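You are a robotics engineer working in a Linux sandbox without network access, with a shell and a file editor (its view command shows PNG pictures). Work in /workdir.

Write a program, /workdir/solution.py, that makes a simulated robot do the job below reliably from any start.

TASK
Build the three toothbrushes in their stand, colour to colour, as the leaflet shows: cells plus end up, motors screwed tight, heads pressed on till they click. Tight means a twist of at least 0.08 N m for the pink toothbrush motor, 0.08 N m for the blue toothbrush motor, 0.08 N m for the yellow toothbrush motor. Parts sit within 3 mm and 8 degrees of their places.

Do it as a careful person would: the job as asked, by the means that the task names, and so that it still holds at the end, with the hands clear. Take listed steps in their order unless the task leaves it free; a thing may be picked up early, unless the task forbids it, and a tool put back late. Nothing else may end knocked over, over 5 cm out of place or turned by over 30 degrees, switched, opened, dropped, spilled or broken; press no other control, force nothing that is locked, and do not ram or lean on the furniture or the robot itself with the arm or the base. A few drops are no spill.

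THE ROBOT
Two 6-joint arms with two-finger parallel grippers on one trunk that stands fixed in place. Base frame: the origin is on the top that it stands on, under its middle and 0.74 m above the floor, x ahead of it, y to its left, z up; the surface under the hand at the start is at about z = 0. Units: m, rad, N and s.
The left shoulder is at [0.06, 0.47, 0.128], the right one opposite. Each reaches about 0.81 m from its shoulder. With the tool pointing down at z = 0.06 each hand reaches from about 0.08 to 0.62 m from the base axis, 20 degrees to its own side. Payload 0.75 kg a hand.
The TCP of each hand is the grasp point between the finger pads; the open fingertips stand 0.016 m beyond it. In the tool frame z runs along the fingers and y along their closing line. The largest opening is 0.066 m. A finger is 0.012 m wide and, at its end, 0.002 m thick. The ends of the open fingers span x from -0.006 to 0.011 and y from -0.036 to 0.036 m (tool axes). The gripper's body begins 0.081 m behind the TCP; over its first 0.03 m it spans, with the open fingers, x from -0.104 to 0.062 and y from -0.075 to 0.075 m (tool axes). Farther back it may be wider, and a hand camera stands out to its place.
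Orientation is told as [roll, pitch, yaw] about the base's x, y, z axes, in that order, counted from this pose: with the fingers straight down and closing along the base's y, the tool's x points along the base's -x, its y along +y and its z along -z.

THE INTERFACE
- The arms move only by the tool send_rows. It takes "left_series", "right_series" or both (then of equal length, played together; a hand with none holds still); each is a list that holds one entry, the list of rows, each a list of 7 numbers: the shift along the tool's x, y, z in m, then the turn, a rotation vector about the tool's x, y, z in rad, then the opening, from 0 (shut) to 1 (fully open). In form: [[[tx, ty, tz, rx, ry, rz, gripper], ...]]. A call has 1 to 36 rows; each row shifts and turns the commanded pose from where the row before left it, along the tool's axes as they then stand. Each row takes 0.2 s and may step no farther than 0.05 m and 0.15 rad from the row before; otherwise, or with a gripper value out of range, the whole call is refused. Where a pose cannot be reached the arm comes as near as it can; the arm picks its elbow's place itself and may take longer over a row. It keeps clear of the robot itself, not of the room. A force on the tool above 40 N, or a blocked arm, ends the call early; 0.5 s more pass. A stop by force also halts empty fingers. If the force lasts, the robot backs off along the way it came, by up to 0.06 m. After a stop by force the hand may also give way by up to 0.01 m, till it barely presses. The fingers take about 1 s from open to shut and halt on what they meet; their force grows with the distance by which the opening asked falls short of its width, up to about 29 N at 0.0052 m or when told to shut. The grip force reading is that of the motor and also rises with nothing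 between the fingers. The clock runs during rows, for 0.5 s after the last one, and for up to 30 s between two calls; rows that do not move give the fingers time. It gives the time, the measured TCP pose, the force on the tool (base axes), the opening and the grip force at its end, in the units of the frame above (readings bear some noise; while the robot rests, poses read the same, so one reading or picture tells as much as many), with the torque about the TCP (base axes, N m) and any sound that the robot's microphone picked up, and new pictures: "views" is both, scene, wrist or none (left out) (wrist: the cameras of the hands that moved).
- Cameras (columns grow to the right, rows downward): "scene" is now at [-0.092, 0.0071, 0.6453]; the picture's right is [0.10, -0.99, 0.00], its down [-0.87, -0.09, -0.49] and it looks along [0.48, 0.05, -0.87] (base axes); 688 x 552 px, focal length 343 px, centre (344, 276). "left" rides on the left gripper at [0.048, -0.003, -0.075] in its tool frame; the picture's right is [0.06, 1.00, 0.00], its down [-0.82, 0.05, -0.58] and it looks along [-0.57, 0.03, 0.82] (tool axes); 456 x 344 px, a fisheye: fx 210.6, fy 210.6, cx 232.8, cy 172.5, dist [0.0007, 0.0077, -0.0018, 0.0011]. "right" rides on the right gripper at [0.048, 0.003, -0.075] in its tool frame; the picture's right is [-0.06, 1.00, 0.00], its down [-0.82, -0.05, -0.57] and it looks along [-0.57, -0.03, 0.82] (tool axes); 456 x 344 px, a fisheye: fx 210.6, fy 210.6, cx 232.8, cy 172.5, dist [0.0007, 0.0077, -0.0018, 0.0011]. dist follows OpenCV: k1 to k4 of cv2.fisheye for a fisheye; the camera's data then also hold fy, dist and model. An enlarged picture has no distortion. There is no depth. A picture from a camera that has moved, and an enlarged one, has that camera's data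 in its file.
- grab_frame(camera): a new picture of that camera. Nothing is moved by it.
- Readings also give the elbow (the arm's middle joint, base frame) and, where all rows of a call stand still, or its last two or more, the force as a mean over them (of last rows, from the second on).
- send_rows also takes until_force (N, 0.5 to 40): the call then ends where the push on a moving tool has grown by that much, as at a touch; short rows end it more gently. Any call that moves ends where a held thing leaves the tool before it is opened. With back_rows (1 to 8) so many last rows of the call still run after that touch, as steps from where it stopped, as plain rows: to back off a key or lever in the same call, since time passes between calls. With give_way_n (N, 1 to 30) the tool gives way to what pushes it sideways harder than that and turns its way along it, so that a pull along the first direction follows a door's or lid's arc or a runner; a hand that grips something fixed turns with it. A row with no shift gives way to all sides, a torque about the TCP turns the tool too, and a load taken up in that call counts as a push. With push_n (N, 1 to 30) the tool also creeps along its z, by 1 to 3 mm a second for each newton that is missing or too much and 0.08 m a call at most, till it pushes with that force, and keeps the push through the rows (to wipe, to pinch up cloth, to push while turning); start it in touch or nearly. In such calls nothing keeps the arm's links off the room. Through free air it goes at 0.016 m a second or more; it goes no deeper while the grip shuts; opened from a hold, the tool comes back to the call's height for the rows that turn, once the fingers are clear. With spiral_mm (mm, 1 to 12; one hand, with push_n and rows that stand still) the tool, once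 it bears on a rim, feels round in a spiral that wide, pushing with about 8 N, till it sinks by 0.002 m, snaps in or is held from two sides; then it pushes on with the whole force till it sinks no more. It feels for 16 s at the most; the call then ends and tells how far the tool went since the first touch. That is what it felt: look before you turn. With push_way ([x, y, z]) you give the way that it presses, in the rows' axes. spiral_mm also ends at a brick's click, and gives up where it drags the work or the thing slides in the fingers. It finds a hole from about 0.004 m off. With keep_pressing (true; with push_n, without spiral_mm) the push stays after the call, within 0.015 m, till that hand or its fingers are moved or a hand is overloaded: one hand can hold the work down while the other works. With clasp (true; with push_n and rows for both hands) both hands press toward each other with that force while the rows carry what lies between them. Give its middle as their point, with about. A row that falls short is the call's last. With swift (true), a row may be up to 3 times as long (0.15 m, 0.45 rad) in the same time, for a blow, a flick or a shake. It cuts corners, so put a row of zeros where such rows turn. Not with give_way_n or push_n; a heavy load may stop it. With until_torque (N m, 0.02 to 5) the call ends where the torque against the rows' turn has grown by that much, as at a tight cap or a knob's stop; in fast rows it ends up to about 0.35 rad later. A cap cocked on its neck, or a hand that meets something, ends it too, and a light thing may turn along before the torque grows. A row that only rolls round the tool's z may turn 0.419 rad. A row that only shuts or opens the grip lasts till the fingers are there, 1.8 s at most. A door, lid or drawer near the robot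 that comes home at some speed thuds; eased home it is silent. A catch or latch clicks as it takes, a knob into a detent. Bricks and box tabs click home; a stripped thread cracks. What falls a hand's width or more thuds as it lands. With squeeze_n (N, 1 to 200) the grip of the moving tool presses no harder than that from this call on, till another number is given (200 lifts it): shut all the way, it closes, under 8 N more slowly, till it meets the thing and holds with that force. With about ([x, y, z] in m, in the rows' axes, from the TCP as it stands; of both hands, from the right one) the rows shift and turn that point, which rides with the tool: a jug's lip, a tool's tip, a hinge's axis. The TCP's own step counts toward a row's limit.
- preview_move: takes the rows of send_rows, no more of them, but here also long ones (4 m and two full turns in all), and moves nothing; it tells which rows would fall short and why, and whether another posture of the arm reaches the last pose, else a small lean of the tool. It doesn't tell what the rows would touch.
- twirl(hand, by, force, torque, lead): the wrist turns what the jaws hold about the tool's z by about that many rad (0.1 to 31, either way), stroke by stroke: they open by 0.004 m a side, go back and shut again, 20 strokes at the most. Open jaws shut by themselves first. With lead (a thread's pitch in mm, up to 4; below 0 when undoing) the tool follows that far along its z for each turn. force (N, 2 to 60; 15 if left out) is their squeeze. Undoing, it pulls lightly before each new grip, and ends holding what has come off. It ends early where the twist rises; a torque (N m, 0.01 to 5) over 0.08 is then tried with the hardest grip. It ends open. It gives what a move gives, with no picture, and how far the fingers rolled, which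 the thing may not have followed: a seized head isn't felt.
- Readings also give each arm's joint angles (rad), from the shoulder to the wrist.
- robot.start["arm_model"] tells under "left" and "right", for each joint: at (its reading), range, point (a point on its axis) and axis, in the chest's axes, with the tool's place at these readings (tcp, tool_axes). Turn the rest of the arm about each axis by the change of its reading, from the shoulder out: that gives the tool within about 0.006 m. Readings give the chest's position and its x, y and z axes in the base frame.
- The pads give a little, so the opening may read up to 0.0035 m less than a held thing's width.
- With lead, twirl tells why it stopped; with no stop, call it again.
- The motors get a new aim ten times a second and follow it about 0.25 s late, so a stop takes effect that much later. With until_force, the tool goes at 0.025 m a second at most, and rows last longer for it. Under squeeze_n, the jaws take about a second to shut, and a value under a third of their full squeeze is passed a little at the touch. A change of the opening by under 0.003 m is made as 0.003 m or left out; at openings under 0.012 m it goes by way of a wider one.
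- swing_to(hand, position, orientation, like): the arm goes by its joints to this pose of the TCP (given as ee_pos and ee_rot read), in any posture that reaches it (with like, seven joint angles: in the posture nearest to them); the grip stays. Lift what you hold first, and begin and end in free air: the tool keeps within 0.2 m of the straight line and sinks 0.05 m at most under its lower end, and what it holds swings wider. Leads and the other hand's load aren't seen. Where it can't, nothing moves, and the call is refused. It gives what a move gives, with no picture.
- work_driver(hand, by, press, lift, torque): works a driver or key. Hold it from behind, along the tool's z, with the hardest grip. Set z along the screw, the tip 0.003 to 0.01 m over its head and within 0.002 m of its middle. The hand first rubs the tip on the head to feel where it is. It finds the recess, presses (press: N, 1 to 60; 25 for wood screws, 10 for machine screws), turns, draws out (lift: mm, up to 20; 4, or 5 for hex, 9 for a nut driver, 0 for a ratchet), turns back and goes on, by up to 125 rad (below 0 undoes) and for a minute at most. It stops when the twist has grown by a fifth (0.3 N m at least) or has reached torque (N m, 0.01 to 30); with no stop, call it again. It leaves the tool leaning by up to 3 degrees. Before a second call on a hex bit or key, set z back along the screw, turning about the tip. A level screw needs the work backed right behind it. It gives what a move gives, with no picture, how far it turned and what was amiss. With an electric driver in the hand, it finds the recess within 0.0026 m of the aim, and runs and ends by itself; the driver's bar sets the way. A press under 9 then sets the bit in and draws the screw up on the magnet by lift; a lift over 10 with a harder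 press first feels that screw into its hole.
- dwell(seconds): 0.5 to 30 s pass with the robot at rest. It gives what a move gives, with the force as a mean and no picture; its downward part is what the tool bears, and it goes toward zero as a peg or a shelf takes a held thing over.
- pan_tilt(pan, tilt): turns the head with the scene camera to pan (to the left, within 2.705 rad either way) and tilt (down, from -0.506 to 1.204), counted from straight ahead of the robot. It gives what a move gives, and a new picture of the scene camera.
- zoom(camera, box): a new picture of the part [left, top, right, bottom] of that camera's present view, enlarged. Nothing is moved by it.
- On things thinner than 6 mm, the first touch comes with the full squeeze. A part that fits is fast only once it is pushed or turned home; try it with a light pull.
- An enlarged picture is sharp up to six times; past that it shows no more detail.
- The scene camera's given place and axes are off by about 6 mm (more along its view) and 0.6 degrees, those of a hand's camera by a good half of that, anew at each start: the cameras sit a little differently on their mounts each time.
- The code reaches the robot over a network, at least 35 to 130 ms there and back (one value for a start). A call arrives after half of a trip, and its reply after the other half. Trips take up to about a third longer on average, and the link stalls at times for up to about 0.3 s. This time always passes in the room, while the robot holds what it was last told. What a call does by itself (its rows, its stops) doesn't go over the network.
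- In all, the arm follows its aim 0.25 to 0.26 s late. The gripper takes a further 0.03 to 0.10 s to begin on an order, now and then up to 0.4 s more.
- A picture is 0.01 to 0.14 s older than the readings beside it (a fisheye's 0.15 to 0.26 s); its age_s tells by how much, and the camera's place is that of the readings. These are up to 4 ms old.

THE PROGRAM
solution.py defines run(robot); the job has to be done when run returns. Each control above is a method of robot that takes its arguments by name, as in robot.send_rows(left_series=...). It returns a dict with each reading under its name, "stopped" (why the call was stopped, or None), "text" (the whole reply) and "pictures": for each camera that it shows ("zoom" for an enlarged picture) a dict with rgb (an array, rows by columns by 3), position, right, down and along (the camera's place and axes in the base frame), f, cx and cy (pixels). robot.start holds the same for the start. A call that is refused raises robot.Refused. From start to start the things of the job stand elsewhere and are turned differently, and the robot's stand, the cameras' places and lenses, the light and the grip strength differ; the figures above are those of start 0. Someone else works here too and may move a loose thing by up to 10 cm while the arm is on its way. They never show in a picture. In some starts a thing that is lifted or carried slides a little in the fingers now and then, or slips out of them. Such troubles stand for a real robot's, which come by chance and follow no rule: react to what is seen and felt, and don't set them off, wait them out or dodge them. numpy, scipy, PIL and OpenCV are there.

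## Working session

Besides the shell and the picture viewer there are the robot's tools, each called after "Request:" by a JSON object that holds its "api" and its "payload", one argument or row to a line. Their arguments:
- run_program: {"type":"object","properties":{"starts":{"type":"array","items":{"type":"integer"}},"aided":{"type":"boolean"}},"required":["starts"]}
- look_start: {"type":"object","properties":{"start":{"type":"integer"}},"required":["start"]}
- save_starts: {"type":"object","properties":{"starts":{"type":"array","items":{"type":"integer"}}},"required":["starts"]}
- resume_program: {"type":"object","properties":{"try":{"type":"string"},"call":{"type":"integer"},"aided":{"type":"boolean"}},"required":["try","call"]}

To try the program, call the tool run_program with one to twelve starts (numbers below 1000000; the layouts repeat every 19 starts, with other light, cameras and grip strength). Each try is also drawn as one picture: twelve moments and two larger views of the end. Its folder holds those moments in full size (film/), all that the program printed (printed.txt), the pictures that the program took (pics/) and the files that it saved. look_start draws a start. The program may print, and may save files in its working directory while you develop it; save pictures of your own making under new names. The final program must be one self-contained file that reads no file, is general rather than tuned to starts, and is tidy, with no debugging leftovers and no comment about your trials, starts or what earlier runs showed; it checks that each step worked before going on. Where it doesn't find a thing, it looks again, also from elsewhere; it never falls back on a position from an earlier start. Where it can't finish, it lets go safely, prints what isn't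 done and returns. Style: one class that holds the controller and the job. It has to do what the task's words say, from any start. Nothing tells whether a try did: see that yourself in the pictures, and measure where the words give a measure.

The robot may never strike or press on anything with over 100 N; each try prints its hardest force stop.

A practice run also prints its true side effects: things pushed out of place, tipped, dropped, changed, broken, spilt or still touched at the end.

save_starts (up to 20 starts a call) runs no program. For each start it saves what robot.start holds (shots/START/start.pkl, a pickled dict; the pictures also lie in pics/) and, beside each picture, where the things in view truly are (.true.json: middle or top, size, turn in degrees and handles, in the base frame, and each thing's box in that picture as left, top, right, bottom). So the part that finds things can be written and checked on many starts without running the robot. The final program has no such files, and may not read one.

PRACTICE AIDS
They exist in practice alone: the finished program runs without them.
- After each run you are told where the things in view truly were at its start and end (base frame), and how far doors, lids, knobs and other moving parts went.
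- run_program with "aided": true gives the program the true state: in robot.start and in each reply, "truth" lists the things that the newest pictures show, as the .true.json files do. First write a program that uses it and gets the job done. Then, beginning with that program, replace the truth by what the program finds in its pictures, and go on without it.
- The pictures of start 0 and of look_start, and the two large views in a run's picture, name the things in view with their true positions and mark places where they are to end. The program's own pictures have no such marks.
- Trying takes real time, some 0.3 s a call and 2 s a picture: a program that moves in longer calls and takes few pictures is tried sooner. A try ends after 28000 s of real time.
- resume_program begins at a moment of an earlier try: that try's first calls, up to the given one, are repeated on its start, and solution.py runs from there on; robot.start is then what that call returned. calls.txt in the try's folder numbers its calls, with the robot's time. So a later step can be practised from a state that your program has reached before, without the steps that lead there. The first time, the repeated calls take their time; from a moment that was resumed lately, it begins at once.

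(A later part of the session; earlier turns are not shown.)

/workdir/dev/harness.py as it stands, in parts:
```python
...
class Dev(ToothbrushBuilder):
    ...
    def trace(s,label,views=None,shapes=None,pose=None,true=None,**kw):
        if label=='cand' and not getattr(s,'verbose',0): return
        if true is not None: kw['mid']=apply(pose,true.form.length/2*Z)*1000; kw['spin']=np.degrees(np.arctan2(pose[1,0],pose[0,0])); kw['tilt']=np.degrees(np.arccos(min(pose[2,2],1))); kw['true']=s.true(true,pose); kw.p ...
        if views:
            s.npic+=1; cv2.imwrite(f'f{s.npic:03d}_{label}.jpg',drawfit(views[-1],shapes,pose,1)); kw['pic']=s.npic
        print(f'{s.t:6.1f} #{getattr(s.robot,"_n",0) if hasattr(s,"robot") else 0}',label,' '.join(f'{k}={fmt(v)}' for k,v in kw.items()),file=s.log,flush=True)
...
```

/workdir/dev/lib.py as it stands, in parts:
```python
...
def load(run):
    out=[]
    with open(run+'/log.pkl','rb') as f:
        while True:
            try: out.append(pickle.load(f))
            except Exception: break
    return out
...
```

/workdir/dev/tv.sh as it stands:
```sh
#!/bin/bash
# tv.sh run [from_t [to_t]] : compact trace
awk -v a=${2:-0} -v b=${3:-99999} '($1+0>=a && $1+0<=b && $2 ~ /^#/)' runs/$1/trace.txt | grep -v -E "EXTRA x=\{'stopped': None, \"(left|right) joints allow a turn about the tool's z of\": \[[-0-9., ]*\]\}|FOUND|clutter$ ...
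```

```bash
cd /workdir; for k in 3 9; do echo == $k; X="look|travelled|  homed|near|lower|CHECK|stack|  room|opened|load|refit|shut|eye|scene|sunk" W=150 dev/tv.sh 024_start$k ; done
```

```text
== 3
 42.6 #35 MOVE part=yellow handle arm=left cost=0.0021 lean=0 w=26 pocket=2 goal=[ 0. -62. 26.]
 74.8 #64 MOVE part=blue motor arm=right cost=3.49 lean=90 w=25 pocket=None goal=[-159. -160. 12.6]
 96.8 #69 MOVE part=blue handle arm=left cost=0.00351 lean=0 w=26 pocket=1 goal=[ 0. 0. 26.]
 130.0 #94 MOVE part=pink handle arm=left cost=0.0281 lean=0 w=26 pocket=0 goal=[ 0. 62. 26.]
 157.7 #119 MOVE part=dry cell arm=left cost=0.494 lean=12 w=14 pocket=1 goal=[ 0. 0. 60.]
 165.6 #122 TROUBLE why=the dry cell is not where it was
 204.0 #155 MOVE part=blue motor arm=right cost=3.73 lean=90 w=24 pocket=None goal=[-159. -160. 12.6]
 245.4 #181 MOVE part=dry cell arm=left cost=0.529 lean=12 w=14 pocket=1 goal=[ 0. 0. 60.]
 281.4 #208 MOVE part=dry cell arm=right cost=0.323 lean=0 w=14 pocket=2 goal=[ 0. -62. 60.]
 317.0 #241 MOVE part=dry cell arm=left cost=0.336 lean=0 w=14 pocket=0 goal=[ 0. 62. 60.]
 346.4 #268 MOVE part=blue motor arm=right cost=0.998 lean=47 w=25 pocket=1 goal=[ 0. 0. 94.]
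 397.9 #307 SCREW arm=left cost=0.0102
 453.5 #317 twirled d=[ -0.5 -0.5 -3.7 -1.5 -8.7 -1765.8] op=35.7 x={'fingers rolled': 6.999, 'strokes': 6}
 536.6 #325 twirled d=[ -1.9 -1.9 -2.4 16.2 18.2 -2615.9] op=66 x={'fingers rolled': 6.562, 'strokes': 6}
 582.4 #333 twirled d=[ 1.8 -1.3 1.5 7.5 6.7 -846.8] op=54.7 x={'fingers rolled': 6.999, 'strokes': 4}
 608.7 #342 STOP why=the twist at the wrist rose to the torque asked for
 608.7 #342 twirled d=[ 2.2 2.5 0.5 9.5 2.8 -904.2] op=35.7 x={'stopped': 'the twist at the wrist rose to the torque asked for', 'fingers rolled': 1.8
 615.5 #348 MOVE part=yellow motor arm=right cost=1.87 lean=72 w=24 pocket=2 goal=[ 0. -62. 94.]
 648.5 #375 SCREW arm=right cost=0.0126
 689.1 #382 twirled d=[ 0.3 1. -2.5 -12.6 -10.3 -2217.6] op=36 x={'fingers rolled': 6.999, 'strokes': 4}
 730.4 #390 twirled d=[ -2. 1.1 -1.3 -14.1 -9.3 -1807.7] op=36 x={'fingers rolled': 6.999, 'strokes': 4}
 770.0 #398 twirled d=[ -0.7 1.3 -0.8 -13.2 8.9 -700.5] op=37.1 x={'fingers rolled': 6.999, 'strokes': 4}
 799.9 #406 STOP why=the twist at the wrist rose to the torque asked for
 799.9 #406 twirled d=[ -2.9 4.4 3.3 -17.9 15.1 -1498.5] op=55.4 x={'stopped': 'the twist at the wrist rose to the torque asked for', 'fingers rolled'
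 807.8 #412 MOVE part=pink motor arm=right cost=2.42 lean=47 w=8 pocket=0 goal=[ 0. 62. 94.]
 818.6 #417 NOT homed log=[16.5] d=[-4.4 -6.3 31.8]
 822.0 #419 NOT homed log=[25.6] d=[ -7.8 -15.9 45.4]
 824.8 #422 MOVE part=pink motor arm=right cost=2.44 lean=47 w=8 pocket=0 goal=[ 0. 62. 94.]
 836.5 #427 NOT homed log=[25.2] d=[ -6.1 -21.3 38.4]
 840.7 #429 NOT homed log=[24.9] d=[ -5.1 -25.8 31.4]
 843.5 #432 MOVE part=pink motor arm=right cost=2.96 lean=72 w=8 pocket=0 goal=[ 0. 62. 94.]
 852.6 #437 NOT homed log=[22.6] d=[ -0.6 -28.3 26.4]
 856.4 #439 NOT homed log=[21.] d=[ -4.4 -28.8 25.2]
 859.2 #442 MOVE part=pink motor arm=right cost=3.32 lean=72 w=8 pocket=0 goal=[ 0. 62. 94.]
 873.2 #447 NOT homed log=[25.1] d=[ -1. -30.3 19.5]
 876.8 #449 NOT homed log=[22.] d=[ -1.3 -25.2 20.3]
 879.7 #452 MOVE part=pink motor arm=right cost=3.27 lean=58 w=8 pocket=0 goal=[ 0. 62. 94.]
 892.9 #457 NOT homed log=[21.2] d=[ -2.4 -24.7 15.5]
 895.8 #459 NOT homed log=[16.6] d=[ -4.9 -19.4 14.7]
 898.6 #462 MOVE part=pink motor arm=right cost=3.29 lean=36 w=24 pocket=0 goal=[ 0. 62. 94.]
 908.4 #467 NOT homed log=[22.2] d=[-20.5 -42. -1.6]
 913.4 #469 STOP why=stopped in row 8 (right hand): the force on the tool passed its limit at 40 N (the readings are from after the stop); the command
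 913.4 #469 TROUBLE why=the right arm was stopped: stopped in row 8 (right hand): the force on the tool passed its limit at 40 N (the readings are fro
 914.4 #470 EXTRA x={'stops so far': '1, the hardest at 40 N'}
 916.1 #472 EXTRA x={'stops so far': '1, the hardest at 40 N'}
 921.3 #473 EXTRA x={'stops so far': '1, the hardest at 40 N'}
 926.9 #475 EXTRA x={'stops so far': '1, the hardest at 40 N'}
 928.1 #476 EXTRA x={'stops so far': '1, the hardest at 40 N'}
 929.2 #477 EXTRA x={'stops so far': '1, the hardest at 40 N'}
 932.2 #483 EXTRA x={'stops so far': '1, the hardest at 40 N'}
 935.1 #487 EXTRA x={'stops so far': '1, the hardest at 40 N'}
 938.4 #491 EXTRA x={'stops so far': '1, the hardest at 40 N'}
 940.9 #493 EXTRA x={'stops so far': '1, the hardest at 40 N'}
 943.4 #497 EXTRA x={'stops so far': '1, the hardest at 40 N'}
 946.9 #501 EXTRA x={'stops so far': '1, the hardest at 40 N'}
 954.2 #502 MOVE part=pink motor arm=right cost=3.65 lean=58 w=8 pocket=0 goal=[ 0. 62. 94.]
 966.0 #503 EXTRA x={'stops so far': '1, the hardest at 40 N'}
 967.5 #506 EXTRA x={'stops so far': '1, the hardest at 40 N'}
 968.6 #507 EXTRA x={'stops so far': '1, the hardest at 40 N'}
 969.4 #508 EXTRA x={'stops so far': '1, the hardest at 40 N'}
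 970.4 #509 EXTRA x={'stops so far': '1, the hardest at 40 N'}
 971.2 #510 EXTRA x={'stops so far': '1, the hardest at 40 N'}
 972.0 #511 EXTRA x={'stops so far': '1, the hardest at 40 N'}
 972.7 #512 EXTRA x={'stops so far': '1, the hardest at 40 N'}
 973.5 #513 EXTRA x={'stops so far': '1, the hardest at 40 N'}
 974.5 #514 EXTRA x={'stops so far': '1, the hardest at 40 N'}
 976.0 #515 EXTRA x={'stops so far': '1, the hardest at 40 N'}
 984.3 #516 EXTRA x={'stops so far': '1, the hardest at 40 N'}
 992.1 #517 EXTRA x={'stops so far': '1, the hardest at 40 N'}
 994.7 #518 EXTRA x={'stops so far': '1, the hardest at 40 N'}
 995.7 #521 EXTRA x={'stops so far': '1, the hardest at 40 N'}
 996.6 #522 EXTRA x={'stops so far': '1, the hardest at 40 N'}
 997.4 #523 EXTRA x={'stops so far': '1, the hardest at 40 N'}
 998.1 #524 EXTRA x={'stops so far': '1, the hardest at 40 N'}
 998.9 #525 EXTRA x={'stops so far': '1, the hardest at 40 N'}
 999.7 #526 EXTRA x={'stops so far': '1, the hardest at 40 N'}
1000.7 #527 EXTRA x={'stops so far': '1, the hardest at 40 N'}
1002.7 #528 EXTRA x={'stops so far': '1, the hardest at 40 N'}
1004.0 #531 SCREW arm=left cost=0.0116
1008.6 #532 EXTRA x={'stops so far': '1, the hardest at 40 N'}
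1011.8 #533 EXTRA x={'stops so far': '1, the hardest at 40 N'}
1013.0 #536 EXTRA x={'stops so far': '1, the hardest at 40 N'}
1014.6 #537 EXTRA x={'stops so far': '1, the hardest at 40 N'}
1015.4 #538 EXTRA x={'stops so far': '1, the hardest at 40 N'}
1044.0 #539 twirled d=[ 1.2 0.5 -4.1 8.5 2.8 -703.7] op=36 x={'stops so far': '1, the hardest at 40 N', 'fingers rolled': 6.999, 'strokes': 4}
1045.8 #540 EXTRA x={'stops so far': '1, the hardest at 40 N'}
1049.1 #542 EXTRA x={'stops so far': '1, the hardest at 40 N'}
1050.4 #545 EXTRA x={'stops so far': '1, the hardest at 40 N'}
1052.0 #546 EXTRA x={'stops so far': '1, the hardest at 40 N'}
1089.0 #547 twirled d=[ 1.4 1.2 -2.3 17.5 -1.3 -704.7] op=55.4 x={'stops so far': '1, the hardest at 40 N', 'fingers rolled': 6.999, 'strokes': 4}
1090.7 #548 EXTRA x={'stops so far': '1, the hardest at 40 N'}
1094.1 #550 EXTRA x={'stops so far': '1, the hardest at 40 N'}
1095.3 #553 EXTRA x={'stops so far': '1, the hardest at 40 N'}
1096.9 #554 EXTRA x={'stops so far': '1, the hardest at 40 N'}
1097.7 #555 EXTRA x={'stops so far': '1, the hardest at 40 N'}
1134.8 #556 twirled d=[ 0.3 1.4 -4.9 1.3 -8.3 -768.1] op=55.1 x={'stops so far': '1, the hardest at 40 N', 'fingers rolled': 6.999, 'strokes': 4}
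1136.5 #557 EXTRA x={'stops so far': '1, the hardest at 40 N'}
1140.1 #559 EXTRA x={'stops so far': '1, the hardest at 40 N'}
1141.3 #562 EXTRA x={'stops so far': '1, the hardest at 40 N'}
1142.9 #563 EXTRA x={'stops so far': '1, the hardest at 40 N'}
1143.7 #564 EXTRA x={'stops so far': '1, the hardest at 40 N'}
1144.5 #565 EXTRA x={'stops so far': '1, the hardest at 40 N'}
1159.8 #566 STOP why=the twist at the wrist rose to the torque asked for
1159.8 #566 twirled d=[ 1.3 -0.1 -0.2 7.9 -5.9 -1780.7] op=36 x={'stopped': 'the twist at the wrist rose to the torque asked for', 'stops so far': '1,
1161.6 #567 EXTRA x={'stops so far': '1, the hardest at 40 N'}
1166.8 #569 EXTRA x={'stops so far': '1, the hardest at 40 N'}
1168.1 #572 MOVE part=yellow ring arm=right cost=0.512 lean=0 w=18 pocket=2 goal=[ 0. -62. 149.]
1173.8 #573 EXTRA x={'stops so far': '1, the hardest at 40 N'}
1176.9 #574 EXTRA x={'stops so far': '1, the hardest at 40 N'}
1177.9 #577 EXTRA x={'stops so far': '1, the hardest at 40 N'}
1178.9 #578 EXTRA x={'stops so far': '1, the hardest at 40 N'}
1179.8 #579 EXTRA x={'stops so far': '1, the hardest at 40 N'}
1180.6 #580 EXTRA x={'stops so far': '1, the hardest at 40 N'}
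1181.4 #581 EXTRA x={'stops so far': '1, the hardest at 40 N'}
1182.2 #582 EXTRA x={'stops so far': '1, the hardest at 40 N'}
1183.0 #583 EXTRA x={'stops so far': '1, the hardest at 40 N'}
1183.7 #584 EXTRA x={'stops so far': '1, the hardest at 40 N'}
1184.7 #585 EXTRA x={'stops so far': '1, the hardest at 40 N'}
1186.3 #586 EXTRA x={'stops so far': '1, the hardest at 40 N'}
1191.7 #587 EXTRA x={'stops so far': '1, the hardest at 40 N'}
1192.9 #590 EXTRA x={'stops so far': '1, the hardest at 40 N'}
1193.7 #591 EXTRA x={'stops so far': '1, the hardest at 40 N'}
1194.5 #592 EXTRA x={'stops so far': '1, the hardest at 40 N'}
1195.3 #593 EXTRA x={'stops so far': '1, the hardest at 40 N'}
1196.0 #594 EXTRA x={'stops so far': '1, the hardest at 40 N'}
1196.8 #595 EXTRA x={'stops so far': '1, the hardest at 40 N'}
1197.6 #596 EXTRA x={'stops so far': '1, the hardest at 40 N'}
1198.6 #597 EXTRA x={'stops so far': '1, the hardest at 40 N'}
1199.6 #598 EXTRA x={'stops so far': '1, the hardest at 40 N'}
1200.4 #599 EXTRA x={'stops so far': '1, the hardest at 40 N'}
1201.2 #600 EXTRA x={'stops so far': '1, the hardest at 40 N'}
1202.1 #601 EXTRA x={'stops so far': '1, the hardest at 40 N'}
1204.1 #602 EXTRA x={'stops so far': '1, the hardest at 40 N'}
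1205.4 #605 MOVE part=pink ring arm=left cost=1.12 lean=12 w=18 pocket=0 goal=[ 0. 62. 149.]
1209.8 #606 EXTRA x={'stops so far': '1, the hardest at 40 N'}
1216.0 #607 EXTRA x={'stops so far': '1, the hardest at 40 N'}
1217.0 #610 EXTRA x={'stops so far': '1, the hardest at 40 N'}
1218.0 #611 EXTRA x={'stops so far': '1, the hardest at 40 N'}
1218.8 #612 EXTRA x={'stops so far': '1, the hardest at 40 N'}
1219.5 #613 EXTRA x={'stops so far': '1, the hardest at 40 N'}
1220.3 #614 EXTRA x={'stops so far': '1, the hardest at 40 N'}
1221.3 #615 EXTRA x={'stops so far': '1, the hardest at 40 N'}
1222.1 #616 EXTRA x={'stops so far': '1, the hardest at 40 N'}
1222.8 #617 EXTRA x={'stops so far': '1, the hardest at 40 N'}
1223.6 #618 EXTRA x={'stops so far': '1, the hardest at 40 N'}
1224.4 #619 EXTRA x={'stops so far': '1, the hardest at 40 N'}
1225.2 #620 EXTRA x={'stops so far': '1, the hardest at 40 N'}
1226.3 #621 EXTRA x={'stops so far': '1, the hardest at 40 N'}
1227.9 #622 EXTRA x={'stops so far': '1, the hardest at 40 N'}
1233.9 #623 EXTRA x={'stops so far': '1, the hardest at 40 N'}
1235.2 #626 EXTRA x={'stops so far': '1, the hardest at 40 N'}
1235.9 #627 EXTRA x={'stops so far': '1, the hardest at 40 N'}
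1236.7 #628 EXTRA x={'stops so far': '1, the hardest at 40 N'}
1237.5 #629 EXTRA x={'stops so far': '1, the hardest at 40 N'}
1238.2 #630 EXTRA x={'stops so far': '1, the hardest at 40 N'}
1239.2 #631 EXTRA x={'stops so far': '1, the hardest at 40 N'}
1240.2 #632 EXTRA x={'stops so far': '1, the hardest at 40 N'}
1241.0 #633 EXTRA x={'stops so far': '1, the hardest at 40 N'}
1241.8 #634 EXTRA x={'stops so far': '1, the hardest at 40 N'}
1242.8 #635 EXTRA x={'stops so far': '1, the hardest at 40 N'}
1244.8 #636 EXTRA x={'stops so far': '1, the hardest at 40 N'}
1246.1 #639 MOVE part=blue ring arm=right cost=2.87 lean=58 w=18 pocket=1 goal=[ 0. 0. 149.]
1250.5 #640 EXTRA x={'stops so far': '1, the hardest at 40 N'}
1253.5 #641 EXTRA x={'stops so far': '1, the hardest at 40 N'}
1254.7 #644 MOVE part=blue ring arm=right cost=6.37 lean=72 w=18 pocket=1 goal=[ 0. 0. 149.]
1262.8 #645 EXTRA x={'stops so far': '1, the hardest at 40 N'}
1264.0 #648 MOVE part=blue ring arm=right cost=3.01 lean=58 w=18 pocket=1 goal=[ 0. 0. 149.]
1271.8 #649 EXTRA x={'stops so far': '1, the hardest at 40 N'}
1273.0 #652 MOVE part=blue ring arm=right cost=4.2 lean=58 w=18 pocket=1 goal=[ 0. 0. 149.]
1275.2 #653 EXTRA x={'stops so far': '1, the hardest at 40 N'}
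1276.6 #656 EXTRA x={'stops so far': '1, the hardest at 40 N'}
1277.6 #657 EXTRA x={'stops so far': '1, the hardest at 40 N'}
1278.6 #658 EXTRA x={'stops so far': '1, the hardest at 40 N'}
1279.4 #659 EXTRA x={'stops so far': '1, the hardest at 40 N'}
1280.2 #660 EXTRA x={'stops so far': '1, the hardest at 40 N'}
1281.3 #661 EXTRA x={'stops so far': '1, the hardest at 40 N'}
1282.3 #662 EXTRA x={'stops so far': '1, the hardest at 40 N'}
1289.5 #663 EXTRA x={'stops so far': '1, the hardest at 40 N'}
1290.6 #666 EXTRA x={'stops so far': '1, the hardest at 40 N'}
1291.5 #667 EXTRA x={'stops so far': '1, the hardest at 40 N'}
1292.2 #668 EXTRA x={'stops so far': '1, the hardest at 40 N'}
1293.0 #669 EXTRA x={'stops so far': '1, the hardest at 40 N'}
1293.8 #670 EXTRA x={'stops so far': '1, the hardest at 40 N'}
1294.6 #671 EXTRA x={'stops so far': '1, the hardest at 40 N'}
1295.3 #672 EXTRA x={'stops so far': '1, the hardest at 40 N'}
1296.2 #673 EXTRA x={'stops so far': '1, the hardest at 40 N'}
1297.4 #674 EXTRA x={'stops so far': '1, the hardest at 40 N'}
1298.2 #675 EXTRA x={'stops so far': '1, the hardest at 40 N'}
1298.9 #676 EXTRA x={'stops so far': '1, the hardest at 40 N'}
1299.7 #677 EXTRA x={'stops so far': '1, the hardest at 40 N'}
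1300.7 #678 EXTRA x={'stops so far': '1, the hardest at 40 N'}
1302.7 #679 EXTRA x={'stops so far': '1, the hardest at 40 N'}
1304.0 #682 MOVE part=blue head arm=right cost=0.584 lean=12 w=14 pocket=1 goal=[ 0. 0. 155.5]
1310.9 #683 EXTRA x={'stops so far': '1, the hardest at 40 N'}
1312.0 #686 EXTRA x={'stops so far': '1, the hardest at 40 N'}
1312.9 #687 EXTRA x={'stops so far': '1, the hardest at 40 N'}
1315.3 #688 EXTRA x={'stops so far': '1, the hardest at 40 N'}
1316.1 #689 EXTRA x={'stops so far': '1, the hardest at 40 N'}
1316.9 #690 EXTRA x={'stops so far': '1, the hardest at 40 N'}
1317.6 #691 EXTRA x={'stops so far': '1, the hardest at 40 N'}
1318.5 #692 EXTRA x={'stops so far': '1, the hardest at 40 N'}
1319.3 #693 EXTRA x={'stops so far': '1, the hardest at 40 N'}
1320.2 #694 EXTRA x={'stops so far': '1, the hardest at 40 N'}
1320.9 #695 EXTRA x={'stops so far': '1, the hardest at 40 N'}
1321.7 #696 EXTRA x={'stops so far': '1, the hardest at 40 N'}
1322.6 #697 EXTRA x={'stops so far': '1, the hardest at 40 N'}
1323.9 #698 EXTRA x={'stops so far': '1, the hardest at 40 N'}
1325.6 #699 EXTRA x={'stops so far': '1, the hardest at 40 N'}
1329.8 #700 EXTRA x={'stops so far': '1, the hardest at 40 N'}
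1331.4 #703 EXTRA x={'stops so far': '1, the hardest at 40 N'}
1332.8 #706 EXTRA x={'stops so far': '1, the hardest at 40 N'}
1333.8 #707 EXTRA x={'stops so far': '1, the hardest at 40 N'}
1334.6 #708 EXTRA x={'stops so far': '1, the hardest at 40 N'}
1335.5 #709 EXTRA x={'stops so far': '1, the hardest at 40 N'}
1336.3 #710 EXTRA x={'stops so far': '1, the hardest at 40 N'}
1337.1 #711 EXTRA x={'stops so far': '1, the hardest at 40 N'}
1337.8 #712 EXTRA x={'stops so far': '1, the hardest at 40 N'}
1338.6 #713 EXTRA x={'stops so far': '1, the hardest at 40 N'}
1339.4 #714 EXTRA x={'stops so far': '1, the hardest at 40 N'}
1340.2 #715 EXTRA x={'heard': 'snap', 'stops so far': '1, the hardest at 40 N'}
1341.0 #716 EXTRA x={'stops so far': '1, the hardest at 40 N'}
1341.9 #717 EXTRA x={'stops so far': '1, the hardest at 40 N'}
1344.5 #718 EXTRA x={'stops so far': '1, the hardest at 40 N'}
1345.8 #721 MOVE part=yellow head arm=right cost=1 lean=12 w=14 pocket=2 goal=[ 0. -62. 155.5]
1354.0 #722 EXTRA x={'stops so far': '1, the hardest at 40 N'}
1355.2 #723 EXTRA x={'stops so far': '1, the hardest at 40 N'}
1356.2 #726 EXTRA x={'stops so far': '1, the hardest at 40 N'}
1357.2 #727 EXTRA x={'stops so far': '1, the hardest at 40 N'}
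1359.6 #728 EXTRA x={'stops so far': '1, the hardest at 40 N'}
1360.4 #729 EXTRA x={'stops so far': '1, the hardest at 40 N'}
1361.1 #730 EXTRA x={'stops so far': '1, the hardest at 40 N'}
1362.1 #731 EXTRA x={'stops so far': '1, the hardest at 40 N'}
1363.7 #732 EXTRA x={'stops so far': '1, the hardest at 40 N'}
1366.9 #733 EXTRA x={'stops so far': '1, the hardest at 40 N'}
1368.0 #736 EXTRA x={'stops so far': '1, the hardest at 40 N'}
1368.8 #737 EXTRA x={'stops so far': '1, the hardest at 40 N'}
1369.5 #738 EXTRA x={'stops so far': '1, the hardest at 40 N'}
1370.3 #739 EXTRA x={'stops so far': '1, the hardest at 40 N'}
1371.1 #740 EXTRA x={'stops so far': '1, the hardest at 40 N'}
1372.0 #741 EXTRA x={'stops so far': '1, the hardest at 40 N'}
1372.8 #742 EXTRA x={'stops so far': '1, the hardest at 40 N'}
1373.5 #743 EXTRA x={'stops so far': '1, the hardest at 40 N'}
1374.5 #744 EXTRA x={'stops so far': '1, the hardest at 40 N'}
1375.2 #745 EXTRA x={'stops so far': '1, the hardest at 40 N'}
1376.0 #746 EXTRA x={'heard': 'snap', 'stops so far': '1, the hardest at 40 N'}
1376.8 #747 EXTRA x={'stops so far': '1, the hardest at 40 N'}
1378.2 #748 EXTRA x={'stops so far': '1, the hardest at 40 N'}
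1380.8 #749 EXTRA x={'stops so far': '1, the hardest at 40 N'}
1382.0 #752 MOVE part=pink head arm=left cost=1.28 lean=36 w=14 pocket=0 goal=[ 0. 62. 155.5]
1388.1 #753 EXTRA x={'stops so far': '1, the hardest at 40 N'}
1396.7 #754 EXTRA x={'stops so far': '1, the hardest at 40 N'}
1404.5 #755 EXTRA x={'stops so far': '1, the hardest at 40 N'}
1408.5 #756 EXTRA x={'stops so far': '1, the hardest at 40 N'}
1409.5 #759 EXTRA x={'stops so far': '1, the hardest at 40 N'}
1410.5 #760 EXTRA x={'stops so far': '1, the hardest at 40 N'}
1412.7 #761 EXTRA x={'stops so far': '1, the hardest at 40 N'}
1413.5 #762 EXTRA x={'stops so far': '1, the hardest at 40 N'}
1414.4 #763 EXTRA x={'stops so far': '1, the hardest at 40 N'}
1415.6 #764 EXTRA x={'stops so far': '1, the hardest at 40 N'}
1416.6 #765 EXTRA x={'stops so far': '1, the hardest at 40 N'}
1424.9 #766 EXTRA x={'stops so far': '1, the hardest at 40 N'}
1425.7 #767 EXTRA x={'stops so far': '1, the hardest at 40 N'}
1426.9 #770 EXTRA x={'stops so far': '1, the hardest at 40 N'}
1427.7 #771 EXTRA x={'stops so far': '1, the hardest at 40 N'}
1428.5 #772 EXTRA x={'stops so far': '1, the hardest at 40 N'}
1429.3 #773 EXTRA x={'stops so far': '1, the hardest at 40 N'}
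1430.1 #774 EXTRA x={'stops so far': '1, the hardest at 40 N'}
1430.9 #775 EXTRA x={'stops so far': '1, the hardest at 40 N'}
1431.7 #776 EXTRA x={'stops so far': '1, the hardest at 40 N'}
1432.5 #777 EXTRA x={'stops so far': '1, the hardest at 40 N'}
1433.4 #778 EXTRA x={'stops so far': '1, the hardest at 40 N'}
1434.3 #779 EXTRA x={'stops so far': '1, the hardest at 40 N'}
1435.1 #780 EXTRA x={'stops so far': '1, the hardest at 40 N'}
1435.8 #781 EXTRA x={'stops so far': '1, the hardest at 40 N'}
1436.6 #782 EXTRA x={'stops so far': '1, the hardest at 40 N'}
1437.4 #783 EXTRA x={'stops so far': '1, the hardest at 40 N'}
1438.2 #784 EXTRA x={'heard': 'snap', 'stops so far': '1, the hardest at 40 N'}
1438.9 #785 EXTRA x={'stops so far': '1, the hardest at 40 N'}
1439.9 #786 EXTRA x={'stops so far': '1, the hardest at 40 N'}
1442.3 #787 EXTRA x={'stops so far': '1, the hardest at 40 N'}
1445.8 #790 EXTRA x={'stops so far': '1, the hardest at 40 N'}
== 9
 40.8 #35 MOVE part=yellow handle arm=left cost=0.00229 lean=0 w=26 pocket=2 goal=[ 0. -62. 26.]
 80.7 #75 MOVE part=pink handle arm=left cost=0.0142 lean=0 w=26 pocket=0 goal=[ 0. 62. 26.]
 112.5 #105 MOVE part=blue handle arm=left cost=4.28 lean=110 w=26 pocket=None goal=[-175.3 135.3 13. ]
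 147.9 #129 MOVE part=blue handle arm=left cost=1.58 lean=47 w=26 pocket=1 goal=[ 0. 0. 26.]
 190.7 #159 MOVE part=dry cell arm=left cost=0.33 lean=0 w=14 pocket=2 goal=[ 0. -62. 60.]
 200.0 #162 TROUBLE why=the dry cell is not where it was
 237.0 #195 MOVE part=dry cell arm=left cost=0.318 lean=0 w=14 pocket=2 goal=[ 0. -62. 60.]
 268.1 #223 MOVE part=dry cell arm=left cost=0.9 lean=12 w=14 pocket=1 goal=[ 0. 0. 60.]
 274.0 #226 TROUBLE why=the dry cell is not where it was
 312.3 #259 MOVE part=dry cell arm=left cost=1.01 lean=12 w=14 pocket=1 goal=[ 0. 0. 60.]
 317.8 #262 TROUBLE why=the dry cell is not where it was
 355.2 #295 MOVE part=dry cell arm=left cost=0.383 lean=0 w=14 pocket=0 goal=[ 0. 62. 60.]
 387.5 #326 MOVE part=dry cell arm=left cost=1.12 lean=12 w=14 pocket=1 goal=[ 0. 0. 60.]
 415.4 #353 MOVE part=blue motor arm=right cost=2.57 lean=72 w=24 pocket=1 goal=[ 0. 0. 94.]
 457.6 #382 SCREW arm=right cost=0.00191
 532.7 #388 twirled d=[ 3.5 -4.2 -17.3 2.8 27.9 -1540.7] op=65.9 x={'fingers rolled': 6.999, 'strokes': 4}
 571.1 #396 twirled d=[ -1. 0.9 -2.3 -6.2 -13. -2224.6] op=36 x={'fingers rolled': 6.999, 'strokes': 4}
 627.9 #406 twirled d=[ 4. 1.1 -3.2 6.7 -0.8 -1722.6] op=55.1 x={'fingers rolled': 6.999, 'strokes': 5}
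 653.0 #415 STOP why=the twist at the wrist rose to the torque asked for
 653.0 #415 twirled d=[ -0.1 -0.4 1.3 7.8 1.4 -1821.2] op=34.9 x={'stopped': 'the twist at the wrist rose to the torque asked for', 'fingers rolled': 
 661.3 #421 MOVE part=yellow motor arm=right cost=0.00121 lean=0 w=25 pocket=2 goal=[ 0. -62. 94.]
 687.8 #446 SCREW arm=right cost=0.00138
 735.4 #453 twirled d=[ -0.9 -0. -3.8 22.3 -7.5 -699.5] op=65.5 x={'fingers rolled': 6.999, 'strokes': 4}
 779.0 #461 twirled d=[ -1.3 1.4 -1.2 -12.3 2. -839.6] op=55.7 x={'fingers rolled': 6.999, 'strokes': 4}
 815.3 #469 twirled d=[ -0.6 1.9 -0.7 -14.5 6.5 -699.9] op=35.9 x={'fingers rolled': 6.999, 'strokes': 4}
 838.8 #478 STOP why=the twist at the wrist rose to the torque asked for
 838.8 #478 twirled d=[ -0.5 0.3 -1.7 -3.4 -2.8 -1582.9] op=36.3 x={'stopped': 'the twist at the wrist rose to the torque asked for', 'fingers rolled'
 846.8 #484 MOVE part=pink motor arm=right cost=4 lean=110 w=25 pocket=None goal=[-119. 120. 12.6]
 879.6 #506 MOVE part=pink motor arm=left cost=1.07 lean=47 w=25 pocket=0 goal=[ 0. 62. 94.]
 925.5 #540 SCREW arm=left cost=0.00333
 970.1 #546 twirled d=[ -0.3 -0.3 -1.2 9.7 4.8 -699.6] op=54.8 x={'fingers rolled': 6.999, 'strokes': 4}
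1032.7 #554 twirled d=[ -2.2 -4.7 -1.7 12.5 3.9 -852.1] op=66 x={'fingers rolled': 6.999, 'strokes': 4}
1070.4 #563 twirled d=[ 2.1 0.1 0.2 6.5 2.6 -708.1] op=34.8 x={'fingers rolled': 6.999, 'strokes': 4}
1106.7 #571 STOP why=the twist at the wrist rose to the torque asked for
1106.7 #571 twirled d=[ 3.3 -1.6 0.3 9.4 13.1 -1584.3] op=65.9 x={'stopped': 'the twist at the wrist rose to the torque asked for', 'fingers rolled': 
1114.7 #577 MOVE part=yellow ring arm=right cost=0.693 lean=0 w=18 pocket=2 goal=[ 0. -62. 149.]
1153.8 #615 MOVE part=pink ring arm=right cost=1.54 lean=12 w=18 pocket=0 goal=[ 0. 62. 149.]
1188.7 #641 MOVE part=blue ring arm=right cost=1.66 lean=12 w=18 pocket=1 goal=[ 0. 0. 149.]
1229.0 #681 MOVE part=blue head arm=right cost=0.651 lean=12 w=14 pocket=1 goal=[ 0. 0. 155.5]
1260.7 #709 EXTRA x={'heard': 'snap'}
1266.6 #715 MOVE part=pink head arm=right cost=2.88 lean=24 w=14 pocket=0 goal=[ 0. 62. 155.5]
1299.3 #743 EXTRA x={'heard': 'snap'}
1304.8 #749 MOVE part=yellow head arm=right cost=0.43 lean=12 w=14 pocket=2 goal=[ 0. -62. 155.5]
1346.5 #793 EXTRA x={'heard': 'snap'}
```

```bash
cd /workdir; cat > dev/tv.sh <<'E'
#!/bin/bash
# tv.sh run [from_t [to_t]] : compact trace
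awk -v a=${2:-0} -v b=${3:-99999} '($1+0>=a && $1+0<=b && $2 ~ /^#/)' runs/$1/trace.txt | sed -E "s/\"(left|right) joints allow a turn about the tool's z of\": \[[-0-9., ]*\],? ?//; s/'stopped': None,? ?//; s/'stops so far': '[^']*',? ?//; s/ +/ /g" | grep -v -E "EXTRA x=\{\}|FOUND|clutter${X:+|$X}" | cut -c1-${W:-220} | head -${N:-90}
E
X="CHECK" W=200 dev/tv.sh 024_start3 800 830;  X="CHECK" W=200 dev/tv.sh 024_start3 898 915; ls runs/024_start3/film; grep -n -E "^(41[0-9]|46[5-9])" runs/024_start3/calls.txt | cut -c1-250
```

```text
 806.5 #411 look arm=right hits=180 share=0.693 d=[ 0.4 0.2 0.1 -0.7 -5.3 -0.5]
 806.5 #411 refit part=yellow motor hits=136 share=0.715 d=[ 0.1 -0.4 -0. -1. 1.4 7.3] mid=[ 0.6 -62.6 128.1] spin=18.4 tilt=0.365 true=[ 0. -63. 128.]y29.0t0 pic=46
 807.8 #412 MOVE part=pink motor arm=right cost=2.42 lean=47 w=8 pocket=0 goal=[ 0. 62. 94.]
 816.0 #413 travelled arm=right lack=-1.94 n=1 d=[ 0.1 -0.9 23. 6.4 -3.3 0.7] trim=[-1.3 6.7 4.2 -4.3 -4.1 4. ]
 816.0 #415 look arm=right hits=53.2 share=0.887 d=[-1.2 0.6 0.3 3.7 0.8 2.9]
 816.0 #415 refit part=pink motor hits=162 share=0.934 d=[-0.4 -0.6 0.3 -3.5 2.5 -1.7] mid=[ -51.8 -209.7 27.1] spin=-124 tilt=89.3 true=[ -52. -209. 26.]y144.0t90 pic=47
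 818.6 #417 NOT homed log=[16.5] d=[-4.4 -6.3 31.8]
 820.2 #418 near d=[ -7.6 -12.4 43.4 -19.1 -6.6 14. ] op=24.5
 822.0 #419 NOT homed log=[25.6] d=[ -7.8 -15.9 45.4]
 822.0 #419 shut op=24.5 d=[ -7.7 -15.8 45.6 -27.6 0.4 14.5]
 824.8 #422 MOVE part=pink motor arm=right cost=2.44 lean=47 w=8 pocket=0 goal=[ 0. 62. 94.]
 898.6 #462 MOVE part=pink motor arm=right cost=3.29 lean=36 w=24 pocket=0 goal=[ 0. 62. 94.]
 904.9 #463 travelled arm=right lack=-1.25e-13 n=0 d=[ -19.9 -32.1 6.3 -155.8 94.7 36.6] trim=[ -55.9 131.7 53. -95.3 -122.4 97. ]
 904.9 #465 look arm=right hits=51.7 share=0.608 d=[ 0.7 -0.6 1.6 8.9 3.6 -1.7]
 904.9 #465 refit part=pink motor hits=154 share=0.881 d=[ 0.7 0.7 -0.6 1.6 -1.1 0.7] mid=[ -50.8 -208.4 26. ] spin=-118 tilt=89.8 true=[ -52. -209. 26.]y144.0t90 pic=52
 908.4 #467 NOT homed log=[22.2] d=[-20.5 -42. -1.6]
 911.1 #468 near d=[ -21.4 -50.8 -4.9 -209.2 142.8 0. ] op=40.5
 913.4 #469 STOP why=stopped in row 8 (right hand): the force on the tool passed its limit at 40 N (the readings are from after the stop); the commanded pose is now the measured one
 913.4 #469 TROUBLE why=the right arm was stopped: stopped in row 8 (right hand): the force on the tool passed its limit at 40 N (the readings are from after the stop); the commanded pose is now the m
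00_0s.png
01_43s.png
02_92s.png
03_135s.png
04_188s.png
05_287s.png
06_361s.png
07_614s.png
08_859s.png
09_1044s.png
10_1263s.png
11_1446s.png
410:410 806.5 s grab_frame
411:411 806.6 s zoom
412:412 807.8 s dwell
413:413 816.0 s send_rows
414:414 816.1 s grab_frame
415:415 816.2 s zoom
416:416 817.3 s send_rows
417:417 818.6 s send_rows
418:418 820.2 s send_rows
419:419 822.0 s send_rows
465:465 905.0 s zoom
466:466 906.7 s send_rows
467:467 908.4 s send_rows
468:468 911.1 s send_rows
469:469 913.4 s send_rows
```

```bash
cd /workdir; sed -n 1,200p src/e_plan.py
```

```text
# ---------------------------------------------------------------------------------------------------------------------
# The hand, what it must keep clear of, and the choice of grasps and ways

FULL_OPENING, FINGERTIP, PAD_X = 0.066, 0.0152, 0.0034
SPARE_OPENINGS, ELBOW_ROOM = (0.005, 0.007, 0.009, 0.012, 0.016), 0.09
EASY_COST = 2.6
LEANS = np.radians([0] + [side * lean for lean in (12, 24, 36, 47, 58, 72, 90, 110, 130) for side in (1, -1)])


def finger_section(z):
    """The spans of a finger along the tool's x and, counted from half the opening, along its y."""
    back = FINGERTIP - z
    return (-0.0016 - 0.354 * back, 0.0084 + 0.198 * back), (0.099 * back, min(0.0015 + 0.473 * back, 0.040))


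def finger_shapes(opening, up_to=-0.081):
    corners = np.vstack([rectangle(*finger_section(z), z) for z in (FINGERTIP, up_to)]) + opening / 2 * Y
    return [solid(corners * [1, side, 1], BLACK) for side in (1, -1)]


def hand_balls(opening):
    """Balls that fill the hand, with a margin that grows away from the fingertips; rows of centre and radius."""
    balls = []
    for z in (0.0148, 0.011, 0.006, 0.0, -0.008, -0.018, -0.030, -0.045, -0.063):
        (x0, x1), (y0, y1) = finger_section(z)
        radius = (y1 - y0) / 2
        balls += [(x, side * (opening / 2 + y0 + radius), z, radius + 0.06 * (FINGERTIP - z))
                  for x in np.linspace(x0 + 0.7 * radius, x1 - 0.7 * radius, 3) for side in (1, -1)]
    balls += [(x, y, -0.096, 0.021) for x in (-0.027, 0, 0.027) for y in np.linspace(-0.063, 0.063, 6)]
    balls += [(0.050, 0, -0.077, 0.021), (-0.052, 0, -0.120, 0.028), (0, 0, -0.14, 0.045), (0, 0, -0.2, 0.05)]
    balls += [(x, y, z, 0.021) for x, z in ((-0.072, -0.104), (-0.090, -0.098), (-0.088, -0.118)) for y in (-0.01, 0.01)]
    return np.array(balls)


def load_balls(part, held):
    """Balls that fill a part which is held at this pose in the tool frame."""
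    balls = [(*apply(held, z * Z), radius) for radius, low, high in part.form.bulk
             for z in np.linspace(low + 0.6 * radius, high - 0.6 * radius, 2 + int((high - low) / radius))]
    return np.array(balls)


def prism(pose, half, corner=0.0):
    """An obstacle: a box whose upright edges are rounded by corner."""
    half = np.asarray(half, float)
    return Record(back=inverse(pose), half=half, corner=corner, centre=pose[:3, 3], extent=np.abs(pose[:3, :3]) @ half)


def post(pose, radius, low, high):
    return prism(pose @ frame((low + high) / 2 * Z), (radius, radius, (high - low) / 2), radius)


def part_obstacles(form, pose):
    return [post(pose, radius + 0.001, low, high) for radius, low, high in form.bulk]


def fixed_obstacles():
    """The board with the stand and the holders, and the bounds of the workplace: wall, curtain and shelf."""
    obstacles = [prism(frame(), (*BOARD_HALF, BOARD_TOP)), prism(frame(), (0.030, 0.094, STAND_TOP)),
                 prism(frame(), (0.0345, 0.0985, 0.019)), prism(frame(0.5 * X), (0.195, 1, 1)),
                 prism(frame(0.8 * Y), (1, 0.19, 1)), prism(frame((0.5, 0, 0.9)), (0.37, 1, 0.22))]
    for y in HOLDER_Y:
        obstacles += [prism(frame((0.060, y, 0)), (0.015, 0.017, 0.022)), post(frame((-0.030, y, 0)), 0.0115, 0, 0.028),
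                      post(frame((0.060, -y, 0)), 0.009, 0, 0.024), post(frame((0, -y, 0)), 0.004, 0, 0.028),
                      post(frame((-0.060, -y, 0)), 0.004, 0, 0.021)]
    return obstacles


def robot_obstacles(arms):
    """The arms' feet, and the camera mast, which leans backwards and behind which no arm is to reach."""
    bases = [flattened(base_pose(arm, arm.errors)) for arm in arms]
    mast = shifted(bases[0], (bases[1] - bases[0])[:3, 3] / 2)
    feet = [base @ frame(arm.shoulder * [1, 1, 0]) for arm, base in zip(arms, bases)]
    return ([post(mast, 0.045, 0, 0.03), prism(mast @ frame(-0.25 * X), (0.28, 0.03, 0.7), 0.03)]
            + [post(foot, radius, 0, height) for foot in feet for radius, height in ((0.085, 0.04), (0.055, 0.16))])


def gaps(points, radii, obstacles, most=0.03):
    """How far each ball is from the table and the obstacles, counted up to most."""
    flat, radii = points.reshape(-1, 3), np.broadcast_to(radii, points.shape[:-1]).ravel()
    gap, under = np.minimum(flat[:, 2] - radii, most), flat[:, 2] - radii - most
    for obstacle in obstacles:
        near = np.flatnonzero(under < obstacle.centre[2] + obstacle.extent[2])
        for axis in (1, 0):
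            near = near[np.abs(flat[near, axis] - obstacle.centre[axis]) < obstacle.extent[axis] + radii[near] + most]
        if len(near):
            beyond = np.abs(apply(obstacle.back, flat[near])) - obstacle.half
            corner = beyond[:, :2] + obstacle.corner
            side = norm(np.maximum(corner, 0)) + np.minimum(corner.max(1), 0) - obstacle.corner
            distance = np.hypot(np.maximum(side, 0), np.maximum(beyond[:, 2], 0))
            distance += np.minimum(np.maximum(side, beyond[:, 2]), 0)
            gap[near] = np.minimum(gap[near], distance - radii[near])
    return gap.reshape(points.shape[:-1])


def arm_balls(arm, joints, balls):
    """The centres and radii of the hand's and the forearm's balls in the world, for rows of joint angles."""
    base, parts = base_pose(arm, arm.errors), links(arm, joints)
    hand = balls[:, :3] @ np.swapaxes(parts.tool[:, :3, :3], 1, 2) + parts.tool[:, None, :3, 3]
    forearm = parts.wrist[:, None] + (parts.elbow - parts.wrist)[:, None] * np.linspace(0.2, 1, 5)[:, None]
    return apply(base, np.concatenate([hand, forearm], axis=1)), np.concatenate([balls[:, 3], np.full(5, 0.05)])


def clearance(arm, joints, balls, obstacles):
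    return gaps(*arm_balls(arm, joints, balls), obstacles).min(axis=1)


def slack(arm, joints):
    """How far, in rad, each posture is from a joint's end, a straight elbow or wrist, or an elbow that stands out."""
    low, high = arm.limits[:, 0] + 0.1, arm.limits[:, 1] - 0.1
    low[2], low[4] = arm.lean + 0.25, 0.25
    inside = np.minimum(joints - low, high - joints).min(axis=-1)
    out = -np.sin(joints[..., 1] + arm.lean) * arm.lengths[0] * np.sin(joints[..., 0])
    return np.minimum(inside, (ELBOW_ROOM - out) / arm.lengths[0])


def straight(start, end, step=0.01):
    """Tool poses along the straight way from start to end, both included."""
    change = offset(end, start)
    count = int(np.ceil(max(norm(change[:3]) / step, norm(change[3:]) / (4 * step), 1)))
    return np.array([nudged(start, change * share) for share in np.linspace(0, 1, count + 1)])


def swing(start, end):
    """Joint angles along the even turn of all joints from start to end, both included."""
    return np.linspace(start, end, 2 + int(np.sum(np.abs(end - start) * [50, 50, 40, 20, 20, 12])))


def raised(arm, joints, height):
    """Joint angles that lift the tool: straight up as far as the arm allows, then on by the shoulder or the elbow."""
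    start = tool_pose(arm, joints)
    way = joints_for(arm, straight(start, shifted(start, height * Z)))
    good = (slack(arm, way[1:]) > min(slack(arm, joints), 0.05) - 0.05) & (np.abs(np.diff(way, axis=0)).max(axis=1) < 0.3)
    if good.all():
        return way
    way = way[:1 + np.argmin(good)]
    turn = -np.eye(6)[1 if way[-1, 1] > 0.1 else 2]
    reached, further = tool_pose(arm, way[-1] + np.outer([0, 0.1], turn))[:, 2, 3] - start[2, 3]
    return np.vstack([way, swing(way[-1], way[-1] + turn * 0.1 * (height - reached) / max(further - reached, 0.02))[1:]])


def rest_joints(arm):
    """A posture high beside the work, out of the other arm's and the scene camera's way."""
    position = arm.shoulder * [1, 1, 0] + rotation(-arm.side * 0.5 * Z) @ [0.26, 0, 0.275]
    return solve_joints(arm, frame(position, rotation(-arm.side * 1.1 * Z) @ rotation(0.1 * Y) @ TOOL_DOWN))


def point_slopes(arm, point):
    """Where this point of the tool frame is, and how it moves with each joint."""
    places = tool_pose(arm, true_joints(arm) + 1e-5 * np.eye(7, 6)) @ [*point, 1]
    return places[6, :3], (places[:6, :3] - places[6, :3]).T / 1e-5


def foot_slopes(arm):
    return point_slopes(arm, arm.load.pose[:3, 3])


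def foot_height(arm):
    return foot_slopes(arm)[0][2]


def hover_joints(arm, pose, height):
    """The posture from which the shoulder alone lowers the held part's foot from this height to the pose."""
    joints = joints_for(arm, pose @ inverse(arm.load.pose)) + np.outer([0, -0.03], np.eye(6)[1])
    low, high = (tool_pose(arm, joints) @ arm.load.pose)[:, 2, 3]
    return joints[0] + (joints[1] - joints[0]) * (height - low) / (high - low)


def least_jog(effects, miss):
    """The turns of one or two joints, which have these effects, that take the miss out with the least scatter."""
    best = Record(cost=np.inf, turns=None)
    for chosen in (list(some) for count in (1, 2) for some in combinations(range(6), count)):
        damped, wanted = np.vstack([effects[:, chosen], 0.03 * np.eye(len(chosen))]), np.pad(miss, (0, len(chosen)))
        angles = np.linalg.lstsq(damped, wanted, rcond=None)[0]
        cost = np.sum((damped @ angles - wanted) ** 2) + 0.3 * np.sum((JOG_SCATTER[chosen] * damped) ** 2)
        if cost < best.cost:
            best = Record(cost=cost, turns=angles @ np.eye(6)[chosen])
    return best.turns


def way_choices(arm, start, goal):
    """Ways to try: how high to rise from the start, the postures to pass, and from how high to come down to the goal."""
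    heights = tool_pose(arm, np.array([start, goal]))[:, 2, 3]
    levels = [heights.min(), *(heights.max() + np.array([0, 0.03, 0.06, 0.10])), *np.arange(heights.max() + 0.15, 0.35, 0.05)]
    for via in ([], [rest_joints(arm)]):
        for level in levels:
            yield max(level - heights[0], 0), via, max(level - heights[1], 0)
    chance = np.random.default_rng(0)
    for count in range(400):
        via = [start + share * (goal - start) + chance.normal([0, -0.2, 0, 0, 0, 0], [0.15, 0.25, 0.3, 0.3, 0.3, 0.6])
               for share in np.sort(chance.random(1 + count % 2))]
        if slack(arm, np.array(via)).min() > 0:
            yield 0.25 * chance.random() ** 2, via, 0.25 * chance.random() ** 2


def find_way(arm, start, goal, balls, obstacles):
    """The legs of the clearest short way between two postures, or None, and how much room that way lacks."""
    ends = clearance(arm, np.array([start, goal]), balls, obstacles)
    best = Record(legs=None, lack=np.inf)
    for count, (rise, via, fall) in enumerate(way_choices(arm, start, goal)):
        if best.lack < 0.002 + 0.00005 * count:
```

```bash
cd /workdir; cat > dev/rep.py <<'E'
import sys; sys.path.insert(0,'/workdir/dev')
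from lib import load
import numpy as np
L={e[0]:e for e in load('runs/'+sys.argv[1])}
side=sys.argv[2]
for n in map(int,sys.argv[3:]):
    e=L[n]; r=e[3]
    print(n,e[1],r['t'],'pos',np.round(r[side+'_ee_pos'],3),'q',np.round(r[side+'_joint angles'],2),'F',r[side+'_contact_force'],'elbow',np.round(r[side+'_elbow'],2),r['stopped'])
    t=r.get('text','')
    extra=[l for l in t.split('\n') if not l.startswith(('left','right','t:','chest','head','truth'))]
    print('   ',' | '.join(extra)[:400])
E
python3 dev/rep.py 024_start3 right 413 416 417 418 419 463 466 467 468 469
```

```text
413 send_rows 816.0 pos [ 0.137 -0.238  0.089] q [ 1.82 -0.45  0.    2.74 -1.1   0.84 -1.64] F [0.4, 0.3, 2.5] elbow [ 0.08 -0.55  0.42] None
    
416 send_rows 817.3 pos [ 0.137 -0.24   0.089] q [ 1.82 -0.46  0.    2.74 -1.08  0.84 -1.66] F [1.0, 0.1, 0.8] elbow [ 0.08 -0.55  0.42] None
    
417 send_rows 818.6 pos [ 0.142 -0.236  0.085] q [ 1.78 -0.44  0.    2.74 -1.11  0.8  -1.66] F [-1.0, 0.4, 1.7] elbow [ 0.07 -0.54  0.42] None
    
418 send_rows 820.2 pos [ 0.148 -0.234  0.084] q [ 1.73 -0.43  0.    2.73 -1.12  0.77 -1.7 ] F [-1.3, 0.3, 2.5] elbow [ 0.07 -0.54  0.43] None
    
419 send_rows 822.0 pos [ 0.15  -0.236  0.083] q [ 1.71 -0.44  0.    2.73 -1.1   0.76 -1.73] F [-1.2, -0.8, 1.6] elbow [ 0.07 -0.54  0.42] None
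    
463 send_rows 904.9 pos [ 0.133 -0.263  0.077] q [ 1.66 -0.7   0.    2.89 -1.01  0.56  1.4 ] F [-1.0, 0.9, 0.7] elbow [ 0.07 -0.62  0.39] None
    
466 send_rows 906.7 pos [ 0.135 -0.268  0.073] q [ 1.65 -0.71  0.    2.91 -1.01  0.57  1.4 ] F [-0.9, 0.8, 2.6] elbow [ 0.07 -0.62  0.4 ] None
    
467 send_rows 908.4 pos [ 0.143 -0.259  0.06 ] q [ 1.55 -0.59  0.    2.9  -1.15  0.45  1.51] F [-1.7, 0.6, 0.3] elbow [ 0.06 -0.59  0.41] None
    
468 send_rows 911.1 pos [ 0.156 -0.248  0.036] q [ 1.42 -0.39  0.    2.89 -1.54  0.32  1.86] F [-1.0, -1.4, 0.9] elbow [ 0.05 -0.53  0.43] None
    
469 send_rows 913.4 pos [ 0.155 -0.252  0.033] q [ 1.42 -0.39  0.    2.88 -1.43  0.31  1.78] F [-1.3, 1.0, -0.8] elbow [ 0.05 -0.53  0.43] stopped in row 8 (right hand): the force on the tool passed its limit at 40 N (the readings are from after the stop); the commanded pose is now the measured one
    stops so far: 1, the hardest at 40 N | stopped in row 8 (right hand): the force on the tool passed its limit at 40 N (the readings are from after the stop); the commanded pose is now the measured one
```

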